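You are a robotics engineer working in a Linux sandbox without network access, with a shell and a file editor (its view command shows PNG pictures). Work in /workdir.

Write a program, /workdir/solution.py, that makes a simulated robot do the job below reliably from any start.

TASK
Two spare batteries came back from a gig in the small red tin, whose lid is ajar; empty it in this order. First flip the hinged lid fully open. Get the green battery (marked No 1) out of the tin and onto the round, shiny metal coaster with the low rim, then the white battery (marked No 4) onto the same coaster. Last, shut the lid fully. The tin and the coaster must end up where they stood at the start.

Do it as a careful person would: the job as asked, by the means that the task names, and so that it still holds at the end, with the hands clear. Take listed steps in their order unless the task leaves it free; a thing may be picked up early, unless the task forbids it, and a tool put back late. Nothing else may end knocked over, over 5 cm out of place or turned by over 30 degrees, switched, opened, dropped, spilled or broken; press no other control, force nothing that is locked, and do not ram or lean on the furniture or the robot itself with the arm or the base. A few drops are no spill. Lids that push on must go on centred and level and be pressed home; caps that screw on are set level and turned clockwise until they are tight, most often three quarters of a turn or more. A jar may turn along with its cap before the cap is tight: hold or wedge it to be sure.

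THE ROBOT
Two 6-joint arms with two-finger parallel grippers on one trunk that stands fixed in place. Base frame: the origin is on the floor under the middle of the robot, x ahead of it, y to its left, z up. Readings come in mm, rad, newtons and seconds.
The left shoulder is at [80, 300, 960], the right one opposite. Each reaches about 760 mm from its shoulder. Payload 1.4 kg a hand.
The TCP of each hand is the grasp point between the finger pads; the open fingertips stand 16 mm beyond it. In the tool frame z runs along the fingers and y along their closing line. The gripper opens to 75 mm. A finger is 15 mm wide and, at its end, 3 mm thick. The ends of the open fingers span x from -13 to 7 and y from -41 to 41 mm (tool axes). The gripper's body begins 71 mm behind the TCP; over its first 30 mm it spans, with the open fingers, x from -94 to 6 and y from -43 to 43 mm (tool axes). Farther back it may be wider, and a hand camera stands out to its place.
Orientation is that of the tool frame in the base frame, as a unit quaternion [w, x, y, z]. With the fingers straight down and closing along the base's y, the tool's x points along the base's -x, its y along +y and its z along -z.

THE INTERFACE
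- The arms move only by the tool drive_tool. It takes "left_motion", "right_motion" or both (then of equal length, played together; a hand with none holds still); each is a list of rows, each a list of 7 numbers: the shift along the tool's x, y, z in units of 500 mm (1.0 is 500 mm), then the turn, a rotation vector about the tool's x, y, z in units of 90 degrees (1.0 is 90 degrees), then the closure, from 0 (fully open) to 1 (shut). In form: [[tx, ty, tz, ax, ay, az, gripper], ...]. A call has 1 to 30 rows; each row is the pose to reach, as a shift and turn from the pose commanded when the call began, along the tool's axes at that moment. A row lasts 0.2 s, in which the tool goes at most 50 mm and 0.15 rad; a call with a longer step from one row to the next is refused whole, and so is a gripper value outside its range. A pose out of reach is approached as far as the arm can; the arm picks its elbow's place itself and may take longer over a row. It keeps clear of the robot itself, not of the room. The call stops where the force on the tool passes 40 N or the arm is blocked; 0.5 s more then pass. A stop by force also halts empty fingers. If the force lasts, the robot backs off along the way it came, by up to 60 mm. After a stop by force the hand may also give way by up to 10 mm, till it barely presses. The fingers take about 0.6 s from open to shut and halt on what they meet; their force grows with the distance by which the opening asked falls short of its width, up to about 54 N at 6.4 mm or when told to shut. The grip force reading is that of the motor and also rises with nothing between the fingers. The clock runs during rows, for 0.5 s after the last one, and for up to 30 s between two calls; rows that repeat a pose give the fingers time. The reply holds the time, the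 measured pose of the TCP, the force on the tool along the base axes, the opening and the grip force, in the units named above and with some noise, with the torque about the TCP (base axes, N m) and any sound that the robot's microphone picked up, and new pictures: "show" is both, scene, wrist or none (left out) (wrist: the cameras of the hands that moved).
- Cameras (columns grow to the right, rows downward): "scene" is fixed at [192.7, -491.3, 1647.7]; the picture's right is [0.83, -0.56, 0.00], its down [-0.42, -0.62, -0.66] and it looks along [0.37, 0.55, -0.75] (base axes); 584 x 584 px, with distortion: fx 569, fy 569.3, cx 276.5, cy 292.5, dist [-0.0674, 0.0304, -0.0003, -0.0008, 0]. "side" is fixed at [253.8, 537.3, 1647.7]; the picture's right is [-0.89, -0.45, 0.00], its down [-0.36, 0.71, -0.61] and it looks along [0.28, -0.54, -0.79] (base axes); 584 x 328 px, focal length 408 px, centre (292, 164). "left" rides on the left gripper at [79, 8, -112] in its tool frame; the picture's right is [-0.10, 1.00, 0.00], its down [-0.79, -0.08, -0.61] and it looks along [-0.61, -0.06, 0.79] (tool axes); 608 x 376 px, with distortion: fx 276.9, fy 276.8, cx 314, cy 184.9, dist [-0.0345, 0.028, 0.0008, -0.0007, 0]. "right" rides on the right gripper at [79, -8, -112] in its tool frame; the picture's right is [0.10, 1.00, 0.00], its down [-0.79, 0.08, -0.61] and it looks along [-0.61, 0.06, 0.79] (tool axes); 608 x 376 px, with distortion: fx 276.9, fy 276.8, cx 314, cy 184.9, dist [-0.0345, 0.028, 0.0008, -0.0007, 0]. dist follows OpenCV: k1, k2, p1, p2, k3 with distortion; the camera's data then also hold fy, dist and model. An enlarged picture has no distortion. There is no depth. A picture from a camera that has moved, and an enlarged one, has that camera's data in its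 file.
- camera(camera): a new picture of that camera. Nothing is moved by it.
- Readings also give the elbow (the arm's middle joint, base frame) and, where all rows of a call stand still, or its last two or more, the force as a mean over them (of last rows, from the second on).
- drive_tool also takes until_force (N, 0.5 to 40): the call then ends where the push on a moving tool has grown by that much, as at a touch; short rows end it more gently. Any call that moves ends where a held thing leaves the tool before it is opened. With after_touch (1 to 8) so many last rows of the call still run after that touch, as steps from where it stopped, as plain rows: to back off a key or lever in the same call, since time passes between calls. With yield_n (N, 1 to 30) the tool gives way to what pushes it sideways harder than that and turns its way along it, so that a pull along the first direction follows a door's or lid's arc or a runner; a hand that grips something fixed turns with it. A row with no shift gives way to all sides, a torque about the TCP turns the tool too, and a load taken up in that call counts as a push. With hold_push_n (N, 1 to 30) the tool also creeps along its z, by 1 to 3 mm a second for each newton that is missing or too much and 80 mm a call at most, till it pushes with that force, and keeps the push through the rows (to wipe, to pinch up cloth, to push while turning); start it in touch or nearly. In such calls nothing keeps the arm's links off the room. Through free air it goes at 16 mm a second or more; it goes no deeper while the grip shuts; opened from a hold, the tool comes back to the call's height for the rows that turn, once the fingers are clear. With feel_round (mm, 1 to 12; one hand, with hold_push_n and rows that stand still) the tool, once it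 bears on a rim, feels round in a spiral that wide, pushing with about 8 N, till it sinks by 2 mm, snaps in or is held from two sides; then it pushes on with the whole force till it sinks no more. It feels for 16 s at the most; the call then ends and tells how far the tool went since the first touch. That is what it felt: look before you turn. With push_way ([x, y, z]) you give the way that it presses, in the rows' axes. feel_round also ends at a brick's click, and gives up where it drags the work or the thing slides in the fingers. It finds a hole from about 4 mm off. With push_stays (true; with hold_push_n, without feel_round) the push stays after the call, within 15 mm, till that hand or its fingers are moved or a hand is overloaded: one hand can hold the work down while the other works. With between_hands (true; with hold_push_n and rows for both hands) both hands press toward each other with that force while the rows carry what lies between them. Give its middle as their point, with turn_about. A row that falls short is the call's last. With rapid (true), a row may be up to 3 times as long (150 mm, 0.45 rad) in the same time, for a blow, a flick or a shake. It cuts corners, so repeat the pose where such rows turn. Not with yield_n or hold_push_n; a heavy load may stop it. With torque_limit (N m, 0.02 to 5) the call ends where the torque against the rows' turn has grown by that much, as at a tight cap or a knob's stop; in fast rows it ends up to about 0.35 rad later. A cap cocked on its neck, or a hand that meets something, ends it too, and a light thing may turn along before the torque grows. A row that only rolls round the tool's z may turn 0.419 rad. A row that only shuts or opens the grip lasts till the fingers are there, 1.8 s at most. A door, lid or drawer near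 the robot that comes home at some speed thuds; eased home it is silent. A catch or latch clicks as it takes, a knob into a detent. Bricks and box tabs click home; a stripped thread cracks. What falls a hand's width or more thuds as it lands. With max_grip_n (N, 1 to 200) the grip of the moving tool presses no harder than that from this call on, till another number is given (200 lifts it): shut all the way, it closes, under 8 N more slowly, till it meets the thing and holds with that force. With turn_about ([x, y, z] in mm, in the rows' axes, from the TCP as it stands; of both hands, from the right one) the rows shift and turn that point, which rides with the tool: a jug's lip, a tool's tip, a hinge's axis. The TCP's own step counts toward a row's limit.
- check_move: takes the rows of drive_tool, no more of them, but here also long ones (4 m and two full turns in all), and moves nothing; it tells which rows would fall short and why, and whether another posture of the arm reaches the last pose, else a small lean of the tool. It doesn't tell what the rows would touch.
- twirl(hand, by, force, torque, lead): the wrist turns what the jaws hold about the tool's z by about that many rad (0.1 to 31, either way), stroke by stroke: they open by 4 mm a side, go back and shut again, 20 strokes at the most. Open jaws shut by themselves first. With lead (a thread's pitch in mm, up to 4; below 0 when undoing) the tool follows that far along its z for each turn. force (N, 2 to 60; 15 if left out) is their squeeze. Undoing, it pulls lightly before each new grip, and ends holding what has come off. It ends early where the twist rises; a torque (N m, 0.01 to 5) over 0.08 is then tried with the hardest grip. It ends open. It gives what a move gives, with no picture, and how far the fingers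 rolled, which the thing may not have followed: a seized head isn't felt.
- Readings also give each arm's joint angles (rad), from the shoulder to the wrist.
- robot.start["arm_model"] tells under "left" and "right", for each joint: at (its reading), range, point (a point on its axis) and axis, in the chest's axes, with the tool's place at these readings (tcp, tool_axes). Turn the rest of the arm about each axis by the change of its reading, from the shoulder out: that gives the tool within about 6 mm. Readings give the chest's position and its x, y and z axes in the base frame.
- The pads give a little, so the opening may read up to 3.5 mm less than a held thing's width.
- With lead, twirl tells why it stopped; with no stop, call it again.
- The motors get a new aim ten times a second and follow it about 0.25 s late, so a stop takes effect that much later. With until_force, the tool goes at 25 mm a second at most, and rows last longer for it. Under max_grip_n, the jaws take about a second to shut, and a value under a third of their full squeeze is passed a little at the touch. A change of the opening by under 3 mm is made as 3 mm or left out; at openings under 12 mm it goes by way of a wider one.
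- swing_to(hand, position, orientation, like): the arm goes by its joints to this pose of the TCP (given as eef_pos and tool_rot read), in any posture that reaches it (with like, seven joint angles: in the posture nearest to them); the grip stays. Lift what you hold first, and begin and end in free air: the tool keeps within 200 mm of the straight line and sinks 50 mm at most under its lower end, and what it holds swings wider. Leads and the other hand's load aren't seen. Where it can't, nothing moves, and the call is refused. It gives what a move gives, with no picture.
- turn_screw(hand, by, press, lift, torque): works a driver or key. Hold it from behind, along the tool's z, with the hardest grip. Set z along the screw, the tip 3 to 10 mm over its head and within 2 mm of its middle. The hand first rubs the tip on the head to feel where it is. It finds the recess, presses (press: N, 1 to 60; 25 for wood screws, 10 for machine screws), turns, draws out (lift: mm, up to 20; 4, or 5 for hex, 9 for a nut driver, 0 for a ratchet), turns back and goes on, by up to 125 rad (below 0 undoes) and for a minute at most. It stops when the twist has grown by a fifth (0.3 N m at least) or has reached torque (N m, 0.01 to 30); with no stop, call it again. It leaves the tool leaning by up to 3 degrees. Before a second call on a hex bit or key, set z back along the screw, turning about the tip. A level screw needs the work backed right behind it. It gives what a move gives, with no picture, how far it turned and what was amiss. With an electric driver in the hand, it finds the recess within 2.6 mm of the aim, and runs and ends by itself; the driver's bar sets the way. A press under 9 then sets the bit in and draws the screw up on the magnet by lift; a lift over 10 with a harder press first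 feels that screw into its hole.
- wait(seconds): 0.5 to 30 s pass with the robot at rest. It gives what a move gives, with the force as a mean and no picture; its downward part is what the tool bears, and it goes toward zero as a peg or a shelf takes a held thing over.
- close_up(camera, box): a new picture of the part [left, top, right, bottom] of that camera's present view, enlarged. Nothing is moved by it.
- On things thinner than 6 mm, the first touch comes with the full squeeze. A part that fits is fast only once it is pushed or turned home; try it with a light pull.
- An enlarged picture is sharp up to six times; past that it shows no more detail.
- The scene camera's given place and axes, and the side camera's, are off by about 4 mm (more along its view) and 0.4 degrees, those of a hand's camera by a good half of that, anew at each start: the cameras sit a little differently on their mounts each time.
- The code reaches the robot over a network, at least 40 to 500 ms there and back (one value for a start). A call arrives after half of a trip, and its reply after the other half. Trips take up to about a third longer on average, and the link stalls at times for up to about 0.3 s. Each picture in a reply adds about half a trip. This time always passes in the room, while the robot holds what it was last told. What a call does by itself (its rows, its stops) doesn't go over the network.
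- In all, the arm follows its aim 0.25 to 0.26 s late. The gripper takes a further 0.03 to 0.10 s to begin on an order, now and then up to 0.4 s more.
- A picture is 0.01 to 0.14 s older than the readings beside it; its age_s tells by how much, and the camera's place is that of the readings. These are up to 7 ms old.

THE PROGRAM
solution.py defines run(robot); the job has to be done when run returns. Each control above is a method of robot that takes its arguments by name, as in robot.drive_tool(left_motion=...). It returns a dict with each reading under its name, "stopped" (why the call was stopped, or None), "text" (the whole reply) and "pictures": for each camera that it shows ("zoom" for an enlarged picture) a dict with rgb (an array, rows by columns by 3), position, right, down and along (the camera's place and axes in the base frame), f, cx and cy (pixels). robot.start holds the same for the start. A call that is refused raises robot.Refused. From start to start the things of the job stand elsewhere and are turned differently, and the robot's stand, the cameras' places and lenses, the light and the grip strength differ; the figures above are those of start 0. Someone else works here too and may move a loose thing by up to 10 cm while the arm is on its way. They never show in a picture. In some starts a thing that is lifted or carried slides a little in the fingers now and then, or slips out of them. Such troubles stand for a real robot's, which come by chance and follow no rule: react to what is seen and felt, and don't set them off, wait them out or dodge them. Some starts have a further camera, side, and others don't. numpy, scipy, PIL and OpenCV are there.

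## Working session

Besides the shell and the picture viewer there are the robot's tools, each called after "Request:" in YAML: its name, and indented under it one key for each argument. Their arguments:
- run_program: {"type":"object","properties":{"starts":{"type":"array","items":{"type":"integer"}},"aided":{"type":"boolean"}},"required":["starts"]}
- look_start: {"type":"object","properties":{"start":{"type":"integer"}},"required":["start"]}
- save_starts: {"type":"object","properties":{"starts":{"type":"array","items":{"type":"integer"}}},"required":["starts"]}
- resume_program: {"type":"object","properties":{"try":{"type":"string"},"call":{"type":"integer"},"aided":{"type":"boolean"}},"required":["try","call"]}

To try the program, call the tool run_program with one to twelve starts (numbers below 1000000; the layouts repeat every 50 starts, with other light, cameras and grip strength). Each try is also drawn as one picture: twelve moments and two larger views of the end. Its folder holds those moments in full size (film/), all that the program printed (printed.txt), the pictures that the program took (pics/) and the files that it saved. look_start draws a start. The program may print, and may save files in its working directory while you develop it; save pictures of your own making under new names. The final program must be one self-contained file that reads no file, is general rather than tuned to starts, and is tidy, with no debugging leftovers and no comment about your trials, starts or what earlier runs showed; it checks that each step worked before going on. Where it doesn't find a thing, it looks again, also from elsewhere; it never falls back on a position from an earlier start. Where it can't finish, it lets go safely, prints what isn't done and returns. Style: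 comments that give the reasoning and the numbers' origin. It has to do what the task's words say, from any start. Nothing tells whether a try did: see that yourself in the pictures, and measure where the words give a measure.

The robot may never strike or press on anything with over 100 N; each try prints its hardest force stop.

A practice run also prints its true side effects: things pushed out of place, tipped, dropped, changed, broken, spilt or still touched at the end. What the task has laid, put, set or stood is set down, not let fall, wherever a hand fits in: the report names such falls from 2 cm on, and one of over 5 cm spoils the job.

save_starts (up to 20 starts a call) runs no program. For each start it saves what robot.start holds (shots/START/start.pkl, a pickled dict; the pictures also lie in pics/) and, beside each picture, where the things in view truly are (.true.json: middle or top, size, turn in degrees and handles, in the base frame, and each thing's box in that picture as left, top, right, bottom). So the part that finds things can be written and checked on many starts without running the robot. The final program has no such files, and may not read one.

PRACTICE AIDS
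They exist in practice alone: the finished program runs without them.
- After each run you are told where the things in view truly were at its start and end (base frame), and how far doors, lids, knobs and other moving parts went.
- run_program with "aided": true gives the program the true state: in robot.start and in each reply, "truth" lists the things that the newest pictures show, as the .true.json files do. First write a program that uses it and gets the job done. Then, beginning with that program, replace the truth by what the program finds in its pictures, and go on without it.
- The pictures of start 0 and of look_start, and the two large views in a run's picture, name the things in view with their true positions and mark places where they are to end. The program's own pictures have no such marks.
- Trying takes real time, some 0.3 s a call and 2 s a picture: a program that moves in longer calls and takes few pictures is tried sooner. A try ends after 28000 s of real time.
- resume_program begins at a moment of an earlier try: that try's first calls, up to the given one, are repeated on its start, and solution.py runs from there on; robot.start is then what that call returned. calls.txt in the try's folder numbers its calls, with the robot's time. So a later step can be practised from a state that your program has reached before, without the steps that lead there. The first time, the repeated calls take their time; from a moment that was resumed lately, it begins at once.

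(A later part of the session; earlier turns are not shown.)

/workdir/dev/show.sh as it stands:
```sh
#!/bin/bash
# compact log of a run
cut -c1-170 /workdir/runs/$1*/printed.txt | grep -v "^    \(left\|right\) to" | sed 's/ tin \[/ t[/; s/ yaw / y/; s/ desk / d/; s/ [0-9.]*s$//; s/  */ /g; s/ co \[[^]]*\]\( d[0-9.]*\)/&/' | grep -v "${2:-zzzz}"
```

Request:
run_program:
  starts: [48,6,0,11]
  aided: true

```text
start 48: the program ran to its end; ended at 451 s after 259 calls; force stops 0; side effects: none; picture: runs/017_start48/film.png
truly, at the start (base frame, mm): pick tin lid middle [621.0, 101.0, 971.0], turned to 29.6 degrees (shut 0.0, open 115.0); rechargeable battery middle [608.0, 110.0, 942.0], turned -90.0 degrees; metal coaster middle [767.0, 9.0, 937.0], turned -101.0 degrees; rechargeable battery middle [633.0, 90.0, 942.0], turned -90.0 degrees; clear key middle [620.0, 369.0, 946.0], slid to -0.0 (shut 0.0, open 2.0); keypad full stop key middle [620.0, 388.0, 946.0], slid to -0.0 (shut 0.0, open 2.0); keypad zero key middle [620.0, 416.0, 946.0], slid to -0.0 (shut 0.0, open 2.0); keypad enter key middle [640.0, 369.0, 947.0], slid to -0.0 (shut 0.0, open 2.0); keypad three key middle [640.0, 388.0, 947.0], slid to -0.0 (shut 0.0, open 2.0); keypad equals key middle [661.0, 369.0, 948.0], slid to -0.0 (shut 0.0, open 2.0); keypad one key middle [640.0, 425.0, 947.0], slid to -0.0 (shut 0.0, open 2.0); keypad six key middle [661.0, 388.0, 948.0], slid to -0.0 (shut 0.0, open 2.0); mouse pad middle [685.0, -301.0, 934.0], turned -90.0 degrees; keypad four key middle [661.0, 425.0, 948.0], slid to -0.0 (shut 0.0, open 2.0); keypad plus key middle [682.0, 369.0, 950.0], slid to -0.0 (shut 0.0, open 2.0); pick tin middle [620.0, 100.0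, 943.0], turned -40.0 degrees
truly, at the end (base frame, mm): pick tin lid middle [650.0, 135.0, 987.0], turned to 113.5 degrees (shut 0.0, open 115.0); rechargeable battery middle [843.0, -50.0, 940.0], turned -31.0 degrees; metal coaster middle [767.0, 9.0, 937.0], turned -101.0 degrees; rechargeable battery middle [633.0, 91.0, 942.0], turned -88.0 degrees; clear key middle [620.0, 369.0, 946.0], slid to -0.0 (shut 0.0, open 2.0); keypad full stop key middle [620.0, 388.0, 946.0], slid to -0.0 (shut 0.0, open 2.0); keypad enter key middle [640.0, 369.0, 947.0], slid to -0.0 (shut 0.0, open 2.0); keypad zero key middle [620.0, 416.0, 946.0], slid to -0.0 (shut 0.0, open 2.0); keypad three key middle [640.0, 388.0, 947.0], slid to -0.0 (shut 0.0, open 2.0); keypad equals key middle [661.0, 369.0, 948.0], slid to -0.0 (shut 0.0, open 2.0); keypad one key middle [640.0, 425.0, 947.0], slid to -0.0 (shut 0.0, open 2.0); keypad six key middle [661.0, 388.0, 948.0], slid to -0.0 (shut 0.0, open 2.0); mouse pad middle [685.0, -301.0, 934.0], turned -90.0 degrees; keypad plus key middle [682.0, 369.0, 950.0], slid to -0.0 (shut 0.0, open 2.0); keypad nine key middle [682.0, 388.0, 950.0], slid to -0.0 (shut 0.0, open 2.0); pick tin middle [620.0, 100.0, 943.0], turned -40.0 degrees
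truly, parts that move: pick tin lid turns from 0 (shut) to 115 (open) degrees: 29.6 at the start, 29.6 to 113.5 on the way, 113.5 at the end; clear key slides from 0 (shut) to 2 (open) mm: -0 at the start, -0 to -0 on the way, -0 at the end; keypad full stop key slides from 0 (shut) to 2 (open) mm: -0 at the start, -0 to -0 on the way, -0 at the end; keypad zero key slides from 0 (shut) to 2 (open) mm: -0 at the start, -0 to -0 on the way, -0 at the end; keypad enter key slides from 0 (shut) to 2 (open) mm: -0 at the start, -0 to -0 on the way, -0 at the end; keypad three key slides from 0 (shut) to 2 (open) mm: -0 at the start, -0 to -0 on the way, -0 at the end; keypad equals key slides from 0 (shut) to 2 (open) mm: -0 at the start, -0 to -0 on the way, -0 at the end; keypad one key slides from 0 (shut) to 2 (open) mm: -0 at the start, -0 to -0 on the way, -0 at the end
, 0.5]
  [120] fit tin right q 0.00 s 0.0 tin [620.  99.] yaw -40.2 lid 113.5 co [767.5   6.4] desk 935.1 0.0s
  [121] fit coaster right q 0.57 s 1.3 tin [620.  99.] yaw -40.2 lid 113.5 co [767.5   6.5] desk 935.1 0.1s
  [122] green 0.45 mat [847.8 -51.  942.1] yaw 58 true [843. -50. 940.] 0.3s
  [123] green 0.48 mat [842.3 -52.6 942.1] yaw 61 true [843. -50. 940.] 0.2s
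  [124] green 0.35 mat [843.4 -54.  942.1] yaw 69 true [843. -50. 940.] 0.2s
    right to [ 427.5 -300.4 1060. ] miss [-0.1  0.2 -2.3] w 75.1 t 399.8 F [4.2, 0.9, 2.4]
    left to [ 430.5   73.1 1121. ] miss [-1.3  2.3  2.6] w 75.1 t 404.1 F [-3.5, 2.0, -2.4]
  [125] green 0.54 mat [836.6 -55.6 942.1] yaw 66 true [843. -50. 940.] 0.3s
    left to [ 427.7  301.  1060. ] miss [-0.   1.7  0.3] w 75.1 t 408.7 F [3.6, -1.2, 1.4]
    right to [ 709.8 -203.5 1043.8] miss [ 1.8 -0.8  3.7] w 75.1 t 414.2 F [-7.6, -1.1, -2.1]
  [126] fit tin right q 0.97 s 1.4 tin [620.  99.] yaw -40.2 lid 113.5 co [767.6   6.4] desk 935.1 0.1s
  [127] fit coaster right q 1.00 s 0.7 tin [620.  99.] yaw -40.2 lid 113.5 co [767.6   6.4] desk 935.0 0.1s
  [128] green 0.40 mat [844.  -51.6 942. ] yaw 58 true [843. -50. 940.] 0.3s
    right to [ 414.8 -110.9 1105.5] miss [ 0.2 -0.2  1.7] w 75.1 t 419.1 F [0.5, -1.0, 2.4]
    right to [ 427.5 -300.4 1060. ] miss [-0.6 -1.6  2.9] w 75.1 t 424.7 F [-2.6, 1.2, -1.8]
    left to [ 531.6  101.6 1107.1] miss [-1.7  1.4  2.2] w 75.1 t 429.9 F [-5.9, 2.9, -3.7]
  [129] green 0.59 mat [846.5 -53.2 942. ] yaw 58 true [843. -50. 940.] 0.3s
    left to [ 427.7  301.  1060. ] miss [1.9 2.3 1.5] w 75.1 t 435.6 F [3.8, -0.5, 2.3]
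    right to [ 718.8 -197.6 1044.7] miss [ 1.3 -0.5  1.9] w 75.1 t 441.2 F [-8.6, -1.1, -1.8]
  [130] fit tin right q 0.97 s 0.5 tin [620.  99.] yaw -40.2 lid 113.5 co [767.6   6.4] desk 935.0 0.1s
  [131] fit coaster right q 1.00 s 0.4 tin [620.  99.] yaw -40.2 lid 113.5 co [767.6   6.4] desk 935.0 0.1s
  [132] green 0.39 mat [838.8 -61.5 942. ] yaw 55 true [843. -50. 940.] 0.2s
    right to [ 507.8 -185.7 1143.3] miss [ 0.4  1.1 -2.1] w 75.1 t 445.5 F [1.5, 0.8, 1.5]
  [133] green 0.37 mat [839.9 -60.8 942. ] yaw 66 true [843. -50. 940.] 0.2s
Trying again: the green battery was not found
Stopped, as it went wrong too often. Not done: lay the green battery on the coaster; lay the white battery on the coaster; shut the lid; see that both batteries still lie on the coaster
    right to [ 427.5 -300.4 1060. ] miss [ 0.4  0.2 -0.2] w 75.1 t 450.7 F [4.1, 0.2, 2.6]

start 6: the program ran to its end; ended at 229 s after 113 calls; force stops 0; side effects: none; picture: runs/017_start6/film.png
truly, at the start (base frame, mm): pick tin lid middle [521.0, 101.0, 971.0], turned to 29.5 degrees (shut 0.0, open 115.0); rechargeable battery middle [508.0, 110.0, 942.0], turned -90.0 degrees; metal coaster middle [559.0, -34.0, 937.0], turned -99.0 degrees; rechargeable battery middle [533.0, 89.0, 942.0], turned -90.0 degrees; desk up key middle [382.0, -546.0, 887.0], slid to -0.0 (shut 0.0, open 2.0); desk down key middle [382.0, -572.0, 887.0], slid to -0.0 (shut 0.0, open 2.0); clear key middle [520.0, 369.0, 946.0], slid to -0.0 (shut 0.0, open 2.0); keypad full stop key middle [520.0, 388.0, 946.0], slid to -0.0 (shut 0.0, open 2.0); keypad zero key middle [520.0, 416.0, 946.0], slid to -0.0 (shut 0.0, open 2.0); right arrow key middle [520.0, 449.0, 946.0], slid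 to -0.0 (shut 0.0, open 2.0); down arrow key middle [520.0, 468.0, 946.0], slid to -0.0 (shut 0.0, open 2.0); keypad enter key middle [540.0, 369.0, 947.0], slid to -0.0 (shut 0.0, open 2.0); keypad three key middle [540.0, 388.0, 947.0], slid to -0.0 (shut 0.0, open 2.0); keypad two key middle [540.0, 406.0, 947.0], slid to -0.0 (shut 0.0, open 2.0); keypad one key middle [540.0, 425.0, 947.0], slid to -0.0 (shut 0.0, open 2.0); left arrow key middle [520.0, 486.0, 946.0], slid to -0.0 (shut 0.0, open 2.0)
truly, at the end (base frame, mm): pick tin lid middle [517.0, 98.0, 954.0], turned to -0.0 degrees (shut 0.0, open 115.0); rechargeable battery middle [564.0, -24.0, 948.0], turned -124.0 degrees; metal coaster middle [559.0, -34.0, 937.0], turned -99.0 degrees; rechargeable battery middle [547.0, -51.0, 948.0], turned -124.0 degrees; clear key middle [520.0, 369.0, 946.0], slid to -0.0 (shut 0.0, open 2.0); keypad full stop key middle [520.0, 388.0, 946.0], slid to -0.0 (shut 0.0, open 2.0); keypad zero key middle [520.0, 416.0, 946.0], slid to -0.0 (shut 0.0, open 2.0); right arrow key middle [520.0, 449.0, 946.0], slid to -0.0 (shut 0.0, open 2.0); keypad enter key middle [540.0, 369.0, 947.0], slid to -0.0 (shut 0.0, open 2.0); keypad three key middle [540.0, 388.0, 947.0], slid to -0.0 (shut 0.0, open 2.0); down arrow key middle [520.0, 468.0, 946.0], slid to -0.0 (shut 0.0, open 2.0); keypad two key middle [540.0, 406.0, 947.0], slid to -0.0 (shut 0.0, open 2.0); keypad one key middle [540.0, 425.0, 947.0], slid to -0.0 (shut 0.0, open 2.0); left arrow key middle [520.0, 486.0, 946.0], slid to -0.0 (shut 0.0, open 2.0); desk up key middle [382.0, -546.0, 887.0], slid to -0.0 (shut 0.0, open 2.0); up arrow key middle [540.0, 468.0, 947.0], slid to -0.0 (shut 0.0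, open 2.0)
truly, parts that move: pick tin lid turns from 0 (shut) to 115 (open) degrees: 29.5 at the start, -0 to 114.6 on the way, -0 at the end; desk up key slides from 0 (shut) to 2 (open) mm: -0 at the start, -0 to -0 on the way, -0 at the end; desk down key slides from 0 (shut) to 2 (open) mm: -0 at the start, -0 to -0 on the way, -0 at the end; clear key slides from 0 (shut) to 2 (open) mm: -0 at the start, -0 to -0 on the way, -0 at the end; keypad full stop key slides from 0 (shut) to 2 (open) mm: -0 at the start, -0 to -0 on the way, -0 at the end; keypad zero key slides from 0 (shut) to 2 (open) mm: -0 at the start, -0 to -0 on the way, -0 at the end; right arrow key slides from 0 (shut) to 2 (open) mm: -0 at the start, -0 to -0 on the way, -0 at the end; down arrow key slides from 0 (shut) to 2 (open) mm: -0 at the start, -0 to -0 on the way, -0 at the end
 miss [ 0.2 -0.1 -3.9] w 74.8 t 172.1 F [4.2, -3.3, 1.1]
  [42] fit coaster left q 1.00 s 0.3 tin [517.1 102.2] yaw -39.7 lid 114.2 co [558.3 -34.2] desk 933.8 0.1s
  [43] green 0.70 coaster [562.2 -24.1 948.8] yaw -35 true [564. -24. 948.] 0.3s
  [44] white 0.83 coaster [545.6 -51.1 948.8] yaw -33 true [547. -51. 948.] 0.5s
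Done: lay the white battery on the coaster
    left to [ 490.    86.1 1030.5] miss [-0.5 -1.3  0.4] w 74.8 t 176.5 F [4.3, -3.5, 2.0]
  [45] fit tin left q 0.93 s 1.2 tin [517.8 102.8] yaw -39.9 lid 114.2 co [558.1 -34.3] desk 933.8 0.1s
    open 0.0 -> 0.0 t 183.0
    left to [ 536.   201.9 1028.2] miss [-0.7 -0.2 -1.1] w 0.0 t 190.5 F [-3.7, -1.2, 0.2]
  [46] fit tin left q 0.98 s 0.6 tin [517.7 102.8] yaw -39.9 lid 114.3 co [558.  -34.4] desk 933.8 0.1s
    left to [ 551.2  160.2 1003.9] miss [ 1.  -1.   1.9] w 0.0 t 194.7 F [-2.2, 0.4, 1.6]
    left to [ 551.2  160.2 1003.9] miss [-1.5 -1.   1.8] w 0.0 t 196.0 F [-6.0, -1.3, -0.7]
    left to [ 551.2  160.2 1003.9] miss [-1.1 -0.2  1.4] w 0.0 t 197.3 F [4.1, 0.3, -0.9]
    left to [ 551.2  160.2 1003.9] miss [0.4 0.1 1.4] w 0.0 t 198.7 F [4.0, 1.4, 0.0]
    left to [505.4 105.7 985. ] miss [ 0.4 -0.3  0.7] w 0.0 t 204.3 F [4.8, 0.4, -0.9]
TEXT heard: thud
    left to [504.  103.9 971.8] miss [-0.1 -0.5 -3.5] w 0.0 t 208.2 F [2.2, 1.0, 1.2]
    left to [ 488.9  145.8 1002.8] miss [0.2 0.3 0.7] w 0.0 t 212.6 F [1.1, -0.5, -2.2]
    left to [ 502.5  119.4 1028.9] miss [-1.  -0.6  1.3] w 74.8 t 217.6 F [-3.5, 1.3, -1.5]
  [47] fit tin left q 0.94 s 0.9 tin [516.1 101.2] yaw -39.9 lid 0.6 co [558.  -34.3] desk 933.8 0.1s
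Done: shut the lid
    left to [ 512.   -12.7 1042.3] miss [0.8 0.2 1.3] w 74.8 t 220.3 F [-6.3, 3.9, -3.5]
  [48] fit coaster left q 1.00 s 0.5 tin [516.1 100.7] yaw -39.9 lid 0.6 co [558.  -34.3] desk 933.8 0.0s
  [49] green 0.82 coaster [562.1 -23.7 948.8] yaw -33 true [564. -24. 948.] 0.2s
  [50] white 0.83 coaster [545.6 -51.  948.8] yaw -35 true [547. -51. 948.] 0.4s
    left to [ 512.2  -12.  1042.9] miss [-1.3  0.6 -2.5] w 74.8 t 222.9 F [-1.8, 0.4, -0.4]
  [51] fit coaster left q 1.00 s 1.3 tin [516.1 100.7] yaw -39.9 lid 0.5 co [558.  -34.2] desk 933.8 0.1s
  [52] green 0.82 coaster [562.7 -24.  948.8] yaw -35 true [564. -24. 948.] 0.2s
  [53] white 0.83 coaster [545.9 -50.8 948.8] yaw -35 true [547. -51. 948.] 0.4s
Done: see that both batteries still lie on the coaster
    left to [ 326.8  377.  1060. ] miss [-0.3 -1.4 -2.3] w 74.8 t 228.6 F [2.1, -0.4, 2.9]

start 0: the program ran to its end; ended at 843 s after 338 calls; force stops 0; side effects: none; picture: runs/017_start0/film.png
truly, at the start (base frame, mm): pick tin lid middle [621.0, 101.0, 971.0], turned to 29.6 degrees (shut 0.0, open 115.0); rechargeable battery middle [608.0, 110.0, 942.0], turned -90.0 degrees; metal coaster middle [734.0, -16.0, 937.0], turned 169.0 degrees; rechargeable battery middle [633.0, 90.0, 942.0], turned -90.0 degrees; clear key middle [620.0, 369.0, 946.0], slid to -0.0 (shut 0.0, open 2.0); keypad full stop key middle [620.0, 388.0, 946.0], slid to -0.0 (shut 0.0, open 2.0); keypad zero key middle [620.0, 416.0, 946.0], slid to -0.0 (shut 0.0, open 2.0); keypad enter key middle [640.0, 369.0, 947.0], slid to -0.0 (shut 0.0, open 2.0); keypad three key middle [640.0, 388.0, 947.0], slid to -0.0 (shut 0.0, open 2.0); keypad two key middle [640.0, 406.0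, 947.0], slid to -0.0 (shut 0.0, open 2.0); right arrow key middle [620.0, 449.0, 946.0], slid to -0.0 (shut 0.0, open 2.0); keypad one key middle [640.0, 425.0, 947.0], slid to -0.0 (shut 0.0, open 2.0); keypad equals key middle [661.0, 369.0, 948.0], slid to -0.0 (shut 0.0, open 2.0); down arrow key middle [620.0, 468.0, 946.0], slid to -0.0 (shut 0.0, open 2.0); keypad six key middle [661.0, 388.0, 948.0], slid to -0.0 (shut 0.0, open 2.0); keypad five key middle [661.0, 406.0, 948.0], slid to -0.0 (shut 0.0, open 2.0)
truly, at the end (base frame, mm): pick tin lid middle [650.0, 136.0, 987.0], turned to 114.3 degrees (shut 0.0, open 115.0); rechargeable battery middle [751.0, -46.0, 948.0], turned -35.0 degrees; metal coaster middle [734.0, -16.0, 937.0], turned 169.0 degrees; rechargeable battery middle [734.0, -31.0, 948.0], turned -34.0 degrees; clear key middle [620.0, 369.0, 946.0], slid to -0.0 (shut 0.0, open 2.0); keypad full stop key middle [620.0, 388.0, 946.0], slid to -0.0 (shut 0.0, open 2.0); keypad enter key middle [640.0, 369.0, 947.0], slid to -0.0 (shut 0.0, open 2.0); keypad zero key middle [620.0, 416.0, 946.0], slid to -0.0 (shut 0.0, open 2.0); keypad three key middle [640.0, 388.0, 947.0], slid to -0.0 (shut 0.0, open 2.0); keypad two key middle [640.0, 406.0, 947.0], slid to -0.0 (shut 0.0, open 2.0); right arrow key middle [620.0, 449.0, 946.0], slid to -0.0 (shut 0.0, open 2.0); keypad equals key middle [661.0, 369.0, 948.0], slid to -0.0 (shut 0.0, open 2.0); keypad one key middle [640.0, 425.0, 947.0], slid to -0.0 (shut 0.0, open 2.0); keypad six key middle [661.0, 388.0, 948.0], slid to -0.0 (shut 0.0, open 2.0); down arrow key middle [620.0, 468.0, 946.0], slid to -0.0 (shut 0.0, open 2.0); keypad five key middle [661.0, 406.0, 948.0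], slid to -0.0 (shut 0.0, open 2.0)
truly, parts that move: pick tin lid turns from 0 (shut) to 115 (open) degrees: 29.6 at the start, 29.6 to 114.3 on the way, 114.3 at the end; clear key slides from 0 (shut) to 2 (open) mm: -0 at the start, -0 to -0 on the way, -0 at the end; keypad full stop key slides from 0 (shut) to 2 (open) mm: -0 at the start, -0 to -0 on the way, -0 at the end; keypad zero key slides from 0 (shut) to 2 (open) mm: -0 at the start, -0 to -0 on the way, -0 at the end; keypad enter key slides from 0 (shut) to 2 (open) mm: -0 at the start, -0 to -0 on the way, -0 at the end; keypad three key slides from 0 (shut) to 2 (open) mm: -0 at the start, -0 to -0 on the way, -0 at the end; keypad two key slides from 0 (shut) to 2 (open) mm: -0 at the start, -0 to -0 on the way, -0 at the end; right arrow key slides from 0 (shut) to 2 (open) mm: -0 at the start, -0 to -0 on the way, -0 at the end
 426.7  302.9 1060. ] miss [-0.1 -0.1 -1. ] w 75.0 t 804.0 F [3.7, -0.1, 3.3]
    right to [ 456.2 -128.2 1125.7] miss [ 0.1 -0.  -2.3] w 74.6 t 809.8 F [0.5, -0.4, 1.4]
  [167] green 0.53 coaster [753.3 -50.1 949.2] yaw 56 true [751. -46. 948.] 0.3s
Trying again: the green battery was not found
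    right to [ 661.7 -107.2 1033.6] miss [-0.1  3.9  3.2] w 74.6 t 814.3 F [-6.5, -2.2, -2.9]
  [168] fit coaster right q 0.91 s 0.5 tin [624.9 100.3] yaw -40.1 lid 113.9 co [738.8 -16.7] desk 934.2 0.1s
  [169] green 0.45 coaster [757.  -47.4 949.2] yaw 56 true [751. -46. 948.] 0.2s
  [170] white 0.66 coaster [738.8 -31.6 949.2] yaw 56 true [734. -31. 948.] 0.5s
    right to [ 577.6   34.5 1023.4] miss [2.8 3.  3.8] w 74.6 t 818.9 F [1.3, 1.1, -1.5]
  [171] fit tin right q 0.92 s 0.8 tin [624.9 100.3] yaw -40.1 lid 113.9 co [738.8 -16.8] desk 934.2 0.1s
    right to [ 661.8 -107.  1033.8] miss [-0.  -0.5  0.8] w 74.6 t 822.8 F [-6.4, -1.9, -2.9]
  [172] fit coaster right q 0.89 s 0.7 tin [624.9 100.3] yaw -40.1 lid 113.9 co [738.8 -16.8] desk 934.2 0.1s
  [173] green 0.51 coaster [756.7 -47.9 949.2] yaw 55 true [751. -46. 948.] 0.2s
  [174] white 0.66 coaster [738.8 -31.7 949.2] yaw 56 true [734. -31. 948.] 0.4s
Trying again: the battery or the coaster is out of reach
    right to [ 638.7 -160.9 1072.4] miss [-1.7 -0.2  1.2] w 74.6 t 827.4 F [5.2, 0.5, 1.1]
  [175] fit coaster right q 1.00 s 0.2 tin [624.9 100.3] yaw -40.1 lid 113.9 co [738.8 -16.8] desk 934.2 0.0s
  [176] green 0.46 coaster [756.7 -47.4 949.2] yaw 56 true [751. -46. 948.] 0.2s
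  [177] white 0.66 coaster [738.7 -31.8 949.2] yaw 56 true [734. -31. 948.] 0.4s
    right to [ 577.3   34.7 1023.1] miss [1.9 1.  1.4] w 74.6 t 832.2 F [-1.6, -0.5, 0.8]
  [178] fit tin right q 0.92 s 0.8 tin [624.9 100.3] yaw -40.1 lid 113.9 co [738.9 -16.9] desk 934.2 0.1s
    right to [ 631.   -75.6 1028.6] miss [-1.4 -0.2  0.9] w 74.6 t 836.7 F [-2.4, -1.1, -0.3]
  [179] fit coaster right q 0.75 s 1.2 tin [624.9 100.4] yaw -40.1 lid 113.9 co [739. -17.] desk 934.2 0.1s
  [180] green 0.73 coaster [756.9 -47.5 949.2] yaw 54 true [751. -46. 948.] 0.2s
  [181] white 0.74 coaster [738.2 -32.5 949.2] yaw 56 true [734. -31. 948.] 0.4s
Trying again: the battery or the coaster is out of reach
Stopped, as it went wrong too often. Not done: lay the white battery on the coaster; shut the lid; see that both batteries still lie on the coaster
    right to [ 427.  -298.3 1060. ] miss [-0.9 -0.9 -1.7] w 74.6 t 843.2 F [3.4, 0.8, 1.7]

start 11: the program ran to its end; ended at 382 s after 181 calls; force stops 0; side effects: none; picture: runs/017_start11/film.png
truly, at the start (base frame, mm): pick tin lid middle [571.0, 101.0, 971.0], turned to 29.6 degrees (shut 0.0, open 115.0); rechargeable battery middle [558.0, 110.0, 942.0], turned -90.0 degrees; metal coaster middle [681.0, -46.0, 937.0], turned -166.0 degrees; rechargeable battery middle [583.0, 90.0, 942.0], turned -90.0 degrees; clear key middle [570.0, 369.0, 946.0], slid to -0.0 (shut 0.0, open 2.0); keypad full stop key middle [570.0, 388.0, 946.0], slid to -0.0 (shut 0.0, open 2.0); keypad zero key middle [570.0, 416.0, 946.0], slid to -0.0 (shut 0.0, open 2.0); keypad enter key middle [590.0, 369.0, 947.0], slid to -0.0 (shut 0.0, open 2.0); keypad three key middle [590.0, 388.0, 947.0], slid to -0.0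 (shut 0.0, open 2.0); right arrow key middle [570.0, 449.0, 946.0], slid to -0.0 (shut 0.0, open 2.0); keypad two key middle [590.0, 406.0, 947.0], slid to -0.0 (shut 0.0, open 2.0); keypad one key middle [590.0, 425.0, 947.0], slid to -0.0 (shut 0.0, open 2.0); keypad equals key middle [611.0, 369.0, 948.0], slid to -0.0 (shut 0.0, open 2.0); down arrow key middle [570.0, 468.0, 946.0], slid to -0.0 (shut 0.0, open 2.0); keypad six key middle [611.0, 388.0, 948.0], slid to -0.0 (shut 0.0, open 2.0); mouse pad middle [635.0, -301.0, 934.0], turned -90.0 degrees
truly, at the end (base frame, mm): pick tin lid middle [567.0, 97.0, 954.0], turned to -0.0 degrees (shut 0.0, open 115.0); rechargeable battery middle [680.0, -60.0, 948.0], turned -68.0 degrees; metal coaster middle [681.0, -46.0, 937.0], turned -166.0 degrees; rechargeable battery middle [670.0, -35.0, 948.0], turned -68.0 degrees; clear key middle [570.0, 369.0, 946.0], slid to -0.0 (shut 0.0, open 2.0); keypad full stop key middle [570.0, 388.0, 946.0], slid to -0.0 (shut 0.0, open 2.0); keypad zero key middle [570.0, 416.0, 946.0], slid to -0.0 (shut 0.0, open 2.0); keypad enter key middle [590.0, 369.0, 947.0], slid to -0.0 (shut 0.0, open 2.0); keypad three key middle [590.0, 388.0, 947.0], slid to -0.0 (shut 0.0, open 2.0); keypad two key middle [590.0, 406.0, 947.0], slid to -0.0 (shut 0.0, open 2.0); right arrow key middle [570.0, 449.0, 946.0], slid to -0.0 (shut 0.0, open 2.0); keypad equals key middle [611.0, 369.0, 948.0], slid to -0.0 (shut 0.0, open 2.0); keypad one key middle [590.0, 425.0, 947.0], slid to -0.0 (shut 0.0, open 2.0); desk up key middle [432.0, -546.0, 887.0], slid to -0.0 (shut 0.0, open 2.0); keypad six key middle [611.0, 388.0, 948.0], slid to -0.0 (shut 0.0, open 2.0); down arrow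 key middle [570.0, 468.0, 946.0], slid to -0.0 (shut 0.0, open 2.0)
truly, parts that move: pick tin lid turns from 0 (shut) to 115 (open) degrees: 29.6 at the start, -0 to 115 on the way, -0 at the end; clear key slides from 0 (shut) to 2 (open) mm: -0 at the start, -0 to -0 on the way, -0 at the end; keypad full stop key slides from 0 (shut) to 2 (open) mm: -0 at the start, -0 to -0 on the way, -0 at the end; keypad zero key slides from 0 (shut) to 2 (open) mm: -0 at the start, -0 to -0 on the way, -0 at the end; keypad enter key slides from 0 (shut) to 2 (open) mm: -0 at the start, -0 to -0 on the way, -0 at the end; keypad three key slides from 0 (shut) to 2 (open) mm: -0 at the start, -0 to -0 on the way, -0 at the end; right arrow key slides from 0 (shut) to 2 (open) mm: -0 at the start, -0 to -0 on the way, -0 at the end; keypad two key slides from 0 (shut) to 2 (open) mm: -0 at the start, -0 to -0 on the way, -0 at the end
 [62] green 0.63 coaster [678.9 -62.9 948.6] yaw 22 true [680. -60. 948.] 0.2s
  [63] white 0.81 coaster [668.6 -36.7 948.6] yaw 26 true [670. -35. 948.] 0.4s
Done: lay the white battery on the coaster
    right to [ 338.2 -299.7 1060. ] miss [ 0.1 -1.8 -1.2] w 74.4 t 323.3 F [3.3, 0.7, 3.7]
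    left to [ 522.   118.7 1051.4] miss [-0.9 -1.3  3.1] w 74.8 t 329.0 F [-4.8, 3.5, -2.8]
  [64] fit tin left q 0.98 s 1.6 tin [570.3  98.1] yaw -40.0 lid 115.1 co [679.6 -48.5] desk 933.6 0.1s
    open 0.0 -> 0.0 t 335.4
    left to [ 579.2  199.3 1010.8] miss [ 2.1 -0.5  0.5] w 0.0 t 343.2 F [-6.4, -2.4, -2.0]
  [65] fit tin left q 0.96 s 0.7 tin [570.3  98.2] yaw -40.0 lid 115.2 co [679.6 -48.5] desk 933.6 0.1s
    left to [ 579.3  199.3 1010. ] miss [0.2 0.7 0.5] w 0.0 t 345.0 F [-3.4, -0.1, 1.3]
    left to [596.9 158.7 985.6] miss [ 1.7 -0.8  1.2] w 0.0 t 348.8 F [-0.5, 0.7, 1.1]
    left to [596.9 158.7 985.6] miss [ 0.4 -0.5  2.6] w 0.0 t 350.2 F [-4.4, 0.2, -0.7]
    left to [596.9 158.7 985.6] miss [-0.1 -0.8  3.3] w 0.0 t 351.9 F [6.6, 1.2, 1.3]
    left to [596.9 158.7 985.6] miss [ 0.2  0.2 -0.1] w 0.0 t 353.3 F [-2.8, 0.8, -1.2]
    left to [551.8 105.5 967. ] miss [ 0.7 -0.4  2.2] w 0.0 t 358.8 F [5.7, 0.2, 0.7]
TEXT heard: thud
    left to [550.2 103.7 953.7] miss [-0.3 -0.5 -3.2] w 0.0 t 363.0 F [5.2, 1.8, 1.9]
    left to [533.3 144.8 984.9] miss [0.9 0.6 3.5] w 0.0 t 367.4 F [1.3, -0.6, -1.0]
    left to [ 527.9  141.  1029.3] miss [-1.   0.1 -1.5] w 75.2 t 371.3 F [-0.7, 0.3, -2.5]
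  [66] fit tin left q 1.00 s 0.5 tin [569.9  97.1] yaw -39.6 lid -0.3 co [679.6 -48.5] desk 933.6 0.1s
Done: shut the lid
    left to [ 600.3   21.7 1031. ] miss [ 0.9 -0.2  1.7] w 75.2 t 374.3 F [-6.5, 2.5, -2.2]
  [67] fit coaster left q 1.00 s 1.0 tin [569.6  97.3] yaw -39.6 lid -0.4 co [679.8 -48.8] desk 933.5 0.1s
  [68] green 0.66 coaster [679.5 -64.4 948.5] yaw 26 true [680. -60. 948.] 0.2s
  [69] white 0.71 coaster [668.7 -37.8 948.5] yaw 22 true [670. -35. 948.] 0.3s
    left to [ 600.9   21.  1032.3] miss [ 0.  -0.1  2.1] w 75.2 t 377.0 F [2.6, 0.4, -0.2]
  [70] fit coaster left q 1.00 s 0.2 tin [569.7  97.3] yaw -39.6 lid -0.4 co [679.8 -48.8] desk 933.5 0.1s
  [71] green 0.65 coaster [680.  -64.3 948.5] yaw 24 true [680. -60. 948.] 0.2s
  [72] white 0.72 coaster [668.8 -37.9 948.5] yaw 22 true [670. -35. 948.] 0.3s
Done: see that both batteries still lie on the coaster
    left to [ 335.2  298.2 1060. ] miss [-0.5  1.1 -2.1] w 75.2 t 382.3 F [2.6, 0.3, 2.4]
```

```bash
cd /workdir/dev; cut -c1-170 ../runs/017_start48/printed.txt | grep -n -A40 "^LAY green" | sed 's/  */ /g' | sed -n 1,110p
```

```text
52:LAY green cost 3.3 at [593.9 4.6 944.9] yaw 0 twist -12 slope 0
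53- left to [596.5 7.5 982. ] miss [2.4 0.7 3.1] w 13.3 t 88.3 F [-4.6, 3.8, -1.2]
54- left to [596.5 7.5 982. ] miss [0.3 0.3 4.2] w 13.3 t 89.7 F [-4.0, 2.2, -2.1]
55- left to [596.7 7.4 948. ] miss [-1.9 -0.1 -3.5] w 13.3 t 92.3 F [-5.9, 4.3, 0.5]
56- open 16.3 -> 16.0 t 94.3
57- left to [596.5 7.5 982. ] miss [ 0.2 -1.7 5.8] w 16.0 t 98.9 F [3.1, -1.3, -0.1]
58- left to [ 551.2 32. 1031.5] miss [-0.8 0.6 0.1] w 75.1 t 103.4 F [4.1, -2.3, 0.2]
59- [23] fit tin left q 0.86 s 1.1 tin [620.8 98.7] yaw -40.0 lid 113.5 co [767.2 6.8] desk 935.8 0.1s
60- [24] fit coaster left q 0.93 s 0.5 tin [620.8 98.8] yaw -40.0 lid 113.5 co [767.2 6.8] desk 935.8 0.1s
61- [25] green 0.79 mat [593.8 3.8 942.8] yaw -2 true [594. 5. 940.] 0.2s
62-PLAN right 50/21 -> right 50/21 0.6s
63- left to [ 427.7 301. 1060. ] miss [ 0.8 2.5 -0.7] w 75.1 t 109.1 F [3.4, -1.2, 2.2]
64- right to [ 427.5 -300.4 1060. ] miss [1.3 0.1 1.3] w 75.1 t 113.2 F [3.4, 0.2, 1.1]
65- right to [ 515.7 54.7 1060.8] miss [0.8 0.1 2.2] w 75.1 t 120.7 F [-4.0, -5.5, -1.5]
66- [26] fit tin right q 0.87 s 1.0 tin [621. 98.2] yaw -39.9 lid 113.5 co [767.4 6.3] desk 935.4 0.1s
67- right to [ 670.7 -52. 1042.7] miss [-0.2 1.6 2.3] w 75.1 t 124.0 F [-6.6, -1.9, -1.5]
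68- [27] fit coaster right q 1.00 s 0.5 tin [621. 98.3] yaw -39.9 lid 113.5 co [767.7 6.5] desk 935.6 0.1s
69- right to [ 548.6 -20.6 1031.1] miss [-0.4 -0.3 5. ] w 75.1 t 126.8 F [4.2, 2.2, 0.4]
70- [28] fit tin right q 0.98 s 1.2 tin [620.5 98.3] yaw -40.0 lid 113.5 co [767.5 6.4] desk 935.7 0.1s
71- [29] fit coaster right q 0.00 s 0.0 tin [620.5 98.3] yaw -40.0 lid 113.5 co [767.5 6.4] desk 935.7 0.0s
72- [30] green 0.87 mat [594.1 3.2 942.7] yaw -1 true [594. 5. 940.] 0.2s
73-PICK green cost 4.9 w 32.0 at [565.4 3.7 951. ]
74- open 32.0 -> 32.0 t 129.1
75- right to [566.2 4.9 980.2] miss [ 0.8 1.5 -1.3] w 32.0 t 135.6 F [4.9, 2.1, 1.0]
76- right to [566.2 4.9 980.2] miss [ 1. 0.6 -0.3] w 32.0 t 137.0 F [-2.2, -2.8, -0.7]
77- right to [566.3 5. 946.3] miss [-0.6 -1. -2.9] w 32.0 t 139.8 F [-5.5, -4.1, -0.6]
78- open 0.0 -> 13.3 t 141.6
79- right to [566.2 4.9 980.2] miss [1. 0.8 4.4] w 13.3 t 144.8 F [5.2, 3.8, 0.6]
80:LAY green cost 27.1 at [760. -9. 958.5] yaw 55 twist -43 slope -6
81- right to [738.9 -29.5 991.3] miss [ 1.1 -0.5 3. ] w 13.3 t 149.2 F [-0.6, -0.2, 0.3]
82- [31] fit coaster right q 0.90 s 1.1 tin [620.3 98.5] yaw -40.1 lid 113.5 co [767.5 6.4] desk 935.6 0.1s
83- right to [740.4 -31.7 991.8] miss [ 0.3 -0.4 2.7] w 13.3 t 151.1 F [-5.3, -2.9, -0.3]
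84- [32] fit coaster right q 0.87 s 0.3 tin [620.3 98.5] yaw -40.1 lid 113.5 co [767.5 6.4] desk 935.5 0.1s
85- right to [740.9 -30.9 957.7] miss [-1.3 -0.3 -2.6] w 13.3 t 154.2 F [-5.8, -2.4, 0.3]
86- open 16.3 -> 16.0 t 156.0
87- right to [740.3 -31.2 991.7] miss [-0.6 1.1 -7.7] w 16.0 t 160.6 F [-2.7, -0.6, -1.4]
88- right to [ 672.1 -52.8 1043.3] miss [-0.4 2.3 3.8] w 75.1 t 164.7 F [4.0, 1.6, -0.2]
89- [33] fit coaster right q 1.00 s 0.9 tin [620.3 98.5] yaw -40.1 lid 113.5 co [766.6 7.2] desk 935.5 0.1s
90- right to [ 545. 79.5 1026. ] miss [ 0.5 -1. 3.4] w 75.1 t 167.9 F [6.6, 5.1, 2.2]
91- [34] fit tin right q 0.79 s 1.0 tin [620.3 98.4] yaw -40.2 lid 113.5 co [766.5 7.8] desk 935.5 0.1s
92- [35] white 0.92 tin [632.5 89.2 944.5] yaw 3 true [633. 91. 942.] 0.3s
93- [36] green 0.59 mat [843.9 -55.2 942.5] yaw 58 true [843. -50. 940.] 0.3s
94- right to [ 662.9 -85.3 1059.1] miss [ 2.5 1.4 -0.9] w 75.1 t 172.4 F [-1.0, 0.5, -1.2]
95- [37] fit tin right q 0.00 s 0.0 tin [620.3 98.4] yaw -40.2 lid 113.5 co [766.5 7.8] desk 935.5 0.0s
96- [38] fit coaster right q 1.00 s 1.2 tin [620.1 98.6] yaw -40.2 lid 113.5 co [766.6 7.3] desk 935.5 0.0s
97- [39] green 0.61 mat [843.9 -52.3 942.5] yaw 58 true [843. -50. 940.] 0.3s
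98-Trying again: the battery or the coaster is out of reach
99- right to [ 683.5 -146. 1059. ] miss [0.3 0.2 2.2] w 75.1 t 176.0 F [5.1, 1.7, 1.1]
100- [40] fit tin right q 0.00 s 0.0 tin [620.1 98.6] yaw -40.2 lid 113.5 co [766.6 7.3] desk 935.5 0.1s
101- [41] fit coaster right q 1.00 s 0.4 tin [620.1 98.6] yaw -40.2 lid 113.5 co [766.6 7.4] desk 935.5 0.0s
102- [42] green 0.68 mat [842.4 -51.7 942.5] yaw 58 true [843. -50. 940.] 0.3s
103-Trying again: the battery or the coaster is out of reach
104- right to [ 715.9 -201.1 1045. ] miss [-0.4 -0. 0.4] w 75.1 t 179.9 F [-7.5, 0.3, -2.7]
105- [43] fit tin right q 0.98 s 1.1 tin [620.1 98.6] yaw -40.2 lid 113.5 co [766.9 7.1] desk 935.3 0.1s
106- [44] fit coaster right q 1.00 s 0.4 tin [620.1 98.6] yaw -40.2 lid 113.5 co [767. 7.1] desk 935.3 0.1s
107- [45] green 0.39 mat [843.3 -51.8 942.3] yaw 57 true [843. -50. 940.] 0.2s
108- right to [ 545.1 78.6 1025.6] miss [0.9 0. 6.5] w 75.1 t 184.8 F [-1.6, -2.4, -0.9]
109- [46] fit tin right q 0.86 s 0.9 tin [620. 98.6] yaw -40.2 lid 113.5 co [766.9 7.2] desk 935.3 0.1s
110- [47] white 0.93 tin [632.3 89.3 944.3] yaw 3 true [633. 91. 942.] 0.3s
111- right to [ 642.7 -16.2 1021.2] miss [0.5 1.4 4.3] w 75.1 t 188.0 F [-5.5, -3.6, -1.3]
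112- [48] fit coaster right q 0.87 s 0.7 tin [620. 98.6] yaw -40.2 lid 113.5 co [766.9 7. ] desk 935.3 0.1s
113- [49] green 0.58 mat [843.8 -55. 942.3] yaw 58 true [843. -50. 940.] 0.3s
114- right to [ 608.3 -106.6 1096.5] miss [-1.3 -0.6 0. ] w 75.1 t 191.7 F [4.8, 3.1, 1.0]
115- [50] fit tin right q 0.91 s 0.5 tin [620. 98.6] yaw -40.2 lid 113.5 co [766.8 7.1] desk 935.4 0.1s
116- [51] fit coaster right q 0.99 s 0.3 tin [620. 98.6] yaw -40.2 lid 113.5 co [766.8 7.1] desk 935.4 0.1s
117- [52] green 0.63 mat [844.2 -52.7 942.4] yaw 58 true [843. -50. 940.] 0.2s
118-Trying again: the battery or the coaster is out of reach
119- right to [ 717.9 -202.9 1044.2] miss [0.8 1.2 1.5] w 75.1 t 195.9 F [-5.1, 0.1, -1.0]
120- [53] fit tin right q 0.87 s 1.2 tin [620. 98.6] yaw -40.2 lid 113.5 co [766.9 7. ] desk 935.3 0.1s
```

```bash
cd /workdir/dev; ./show.sh 017_start0 | grep -n "LAY\|PICK\|PLAN\|Done\|Trying\|green\|white\|TEXT" | head -70
```

```text
7:Done: find the tin and the coaster
17:Done: open the lid
19: [16] green 0.80 t[612.1 110.7 943.3] y-2 true [608. 110. 942.]
20: [17] white 0.84 t[636.6 90.7 943.3] y-2 true [633. 89. 942.]
21:PLAN left 43/0 -> right 50/15
24: [20] green 0.84 t[611.9 109. 943.2] y-4 true [608. 110. 942.]
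25: [21] white 0.86 t[636.7 87.8 943.2] y-3 true [633. 89. 942.]
26:PICK green cost 7.4 w 20.0 at [605.2 111. 952.3]
30:LAY green cost 2.3 at [581.3 17. 941.1] y0 twist 0 slope -0
34: [25] green 0.80 mat [581.7 17.3 941.1] y0 true [578. 18. 940.]
35:PLAN right 50/15 -> right 50/15
40: [30] green 0.86 mat [582.5 18.1 941.3] y4 true [578. 18. 940.]
41:PICK green cost 3.9 w 32.0 at [559.9 16.7 949.6]
45:Trying again: the fingers closed to 0 mm instead of on the green battery
49: [34] white 0.93 t[636.8 89.5 943.6] y-0 true [633. 89. 942.]
51: [36] green 0.71 mat [628.9 -51.6 941.7] y-14 true [624. -50. 940.]
54: [39] green 0.76 mat [628.8 -51.1 941.8] y-10 true [624. -50. 940.]
55:PLAN right 50/21 -> right 50/21
59: [43] green 0.76 mat [629. -51.5 941.8] y-9 true [624. -50. 940.]
60:PICK green cost 5.0 w 32.0 at [600.8 -46.8 950.1]
63:LAY green cost 11.2 at [736. -30.8 956.6] y47 twist -31 slope -6
67: [46] green 0.44 coaster [737.1 -34.9 949.6] y50 true [734. -35. 948.]
69: [48] white 0.94 t[637. 89.8 943.5] y-0 true [633. 89. 942.]
70: [49] green 0.46 coaster [738.3 -34.8 949.5] y53 true [734. -35. 948.]
71: [50] green 0.63 coaster [739.9 -36.1 949.5] y53 true [734. -35. 948.]
72: [51] green 0.52 coaster [738.8 -36.2 949.5] y48 true [734. -35. 948.]
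73: [52] green 0.51 coaster [732.5 -35.8 949.5] y54 true [734. -35. 948.]
74: [53] green 0.54 coaster [738.8 -35.6 949.5] y50 true [734. -35. 948.]
75: [54] green 0.50 coaster [735.5 -35. 949.5] y52 true [734. -35. 948.]
76:Trying again: the green battery was not found
78: [56] white 0.93 t[636.8 89.8 943.5] y-0 true [633. 89. 942.]
80: [58] green 0.45 coaster [737.5 -34.9 949.5] y48 true [734. -35. 948.]
81: [59] green 0.30 coaster [738.6 -35.4 949.5] y55 true [734. -35. 948.]
82: [60] green 0.63 coaster [739.2 -35.6 949.5] y50 true [734. -35. 948.]
83: [61] green 0.40 coaster [732.5 -41.8 949.5] y52 true [734. -35. 948.]
84: [62] green 0.50 coaster [738.4 -36.7 949.5] y50 true [734. -35. 948.]
85: [63] green 0.52 coaster [732.1 -34.7 949.5] y54 true [734. -35. 948.]
86: [64] green 0.56 coaster [739.8 -37.8 949.5] y52 true [734. -35. 948.]
87: [65] green 0.50 coaster [732. -32.3 949.5] y54 true [734. -35. 948.]
88:Trying again: the green battery was not found
90: [67] white 0.93 t[637.2 90.3 943.4] y-2 true [633. 89. 942.]
92: [69] green 0.71 coaster [739.1 -35.5 949.4] y46 true [734. -35. 948.]
93:Done: lay the green battery on the coaster
95: [71] white 0.92 t[636.8 90.1 943.4] y-2 true [633. 89. 942.]
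96:PLAN left 43/0 -> right 50/21
98: [73] green 0.79 coaster [739.1 -35.9 949.3] y51 true [734. -35. 948.]
100: [75] white 0.86 t[637. 88.4 943.4] y-5 true [633. 89. 942.]
101:PICK white cost 5.0 w 20.0 at [630.3 89. 952.5]
105:LAY white cost 2.2 at [581.9 17.1 941.4] y0 twist 0 slope -0
109: [79] white 0.87 mat [579.7 17.1 941.4] y-2 true [575. 18. 940.]
110:PLAN right 50/21 -> right 50/21
112: [81] green 0.46 coaster [738.2 -35.8 949.4] y50 true [734. -35. 948.]
115: [84] white 0.87 mat [580. 17.2 941.5] y3 true [575. 18. 940.]
116:PICK white cost 4.9 w 32.0 at [551.4 15.9 949.7]
119:LAY white cost 11.3 at [736.4 -30.7 956.3] y47 twist -31 slope -6
124: [88] green 0.64 coaster [755.8 -45.5 949.4] y55 true [751. -46. 948.]
125: [89] white 0.65 coaster [737.8 -30.2 949.4] y52 true [734. -31. 948.]
127: [91] green 0.64 coaster [755.6 -45.5 949.4] y54 true [751. -46. 948.]
128: [92] white 0.59 coaster [737.9 -30.5 949.4] y52 true [734. -31. 948.]
129:Trying again: the battery or the coaster is out of reach
131: [94] green 0.49 coaster [756.3 -46.4 949.4] y56 true [751. -46. 948.]
132: [95] white 0.65 coaster [737.8 -30.8 949.4] y56 true [734. -31. 948.]
135: [98] green 0.47 coaster [756.1 -46.4 949.4] y56 true [751. -46. 948.]
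136: [99] white 0.66 coaster [738.3 -30.7 949.4] y56 true [734. -31. 948.]
137: [100] green 0.21 mat [750.6 -62.2 941.4] y-154 true [751. -46. 948.]
138: [101] green 0.68 coaster [757. -47.1 949.4] y55 true [751. -46. 948.]
139: [102] green 0.37 coaster [751.1 -52.9 949.4] y54 true [751. -46. 948.]
140: [103] green 0.48 coaster [762. -51.4 949.4] y53 true [751. -46. 948.]
141: [104] green 0.53 coaster [753.8 -47.4 949.4] y59 true [751. -46. 948.]
142: [105] green 0.55 coaster [758.3 -48.8 949.4] y58 true [751. -46. 948.]
```

```bash
cd /workdir/runs/017_start0; ls | head -5; cat ../../dev/tile.py; python3 ../../dev/tile.py /tmp/t.png d46_* d50_* d58_* d69_* d81_* d88_* 2>&1 | tail -2
```

```text
calls.txt
d01_tin_scene.jpg
d02_tin_scene.jpg
d03_tin_side.jpg
d04_coaster_scene.jpg
import sys,numpy as np,cv2
from PIL import Image
out=sys.argv[1];n=int(sys.argv[2]);fs=sys.argv[3:]
ims=[np.array(Image.open(f).convert('RGB')) for f in fs]
H=max(i.shape[0] for i in ims);W=max(i.shape[1] for i in ims)
rows=(len(ims)+n-1)//n
M=np.zeros((rows*H,n*W,3),np.uint8)
for k,i in enumerate(ims):
    i=i.copy();cv2.putText(i,fs[k].split('/')[-1][:-4],(5,18),0,0.55,(255,255,0),2)
    M[k//n*H:k//n*H+i.shape[0],k%n*W:k%n*W+i.shape[1]]=i
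Image.fromarray(M).save(out)
                      ~~~^^^^^^^^^^^^^
ValueError: invalid literal for int() with base 10: 'd46_b_green.jpg'
```

```bash
cd /workdir/runs/017_start0; python3 ../../dev/tile.py /tmp/t.png 3 d46_* d50_* d58_* d69_* d81_* d88_* 2>&1 | tail -2
```

```text
(no output)
```

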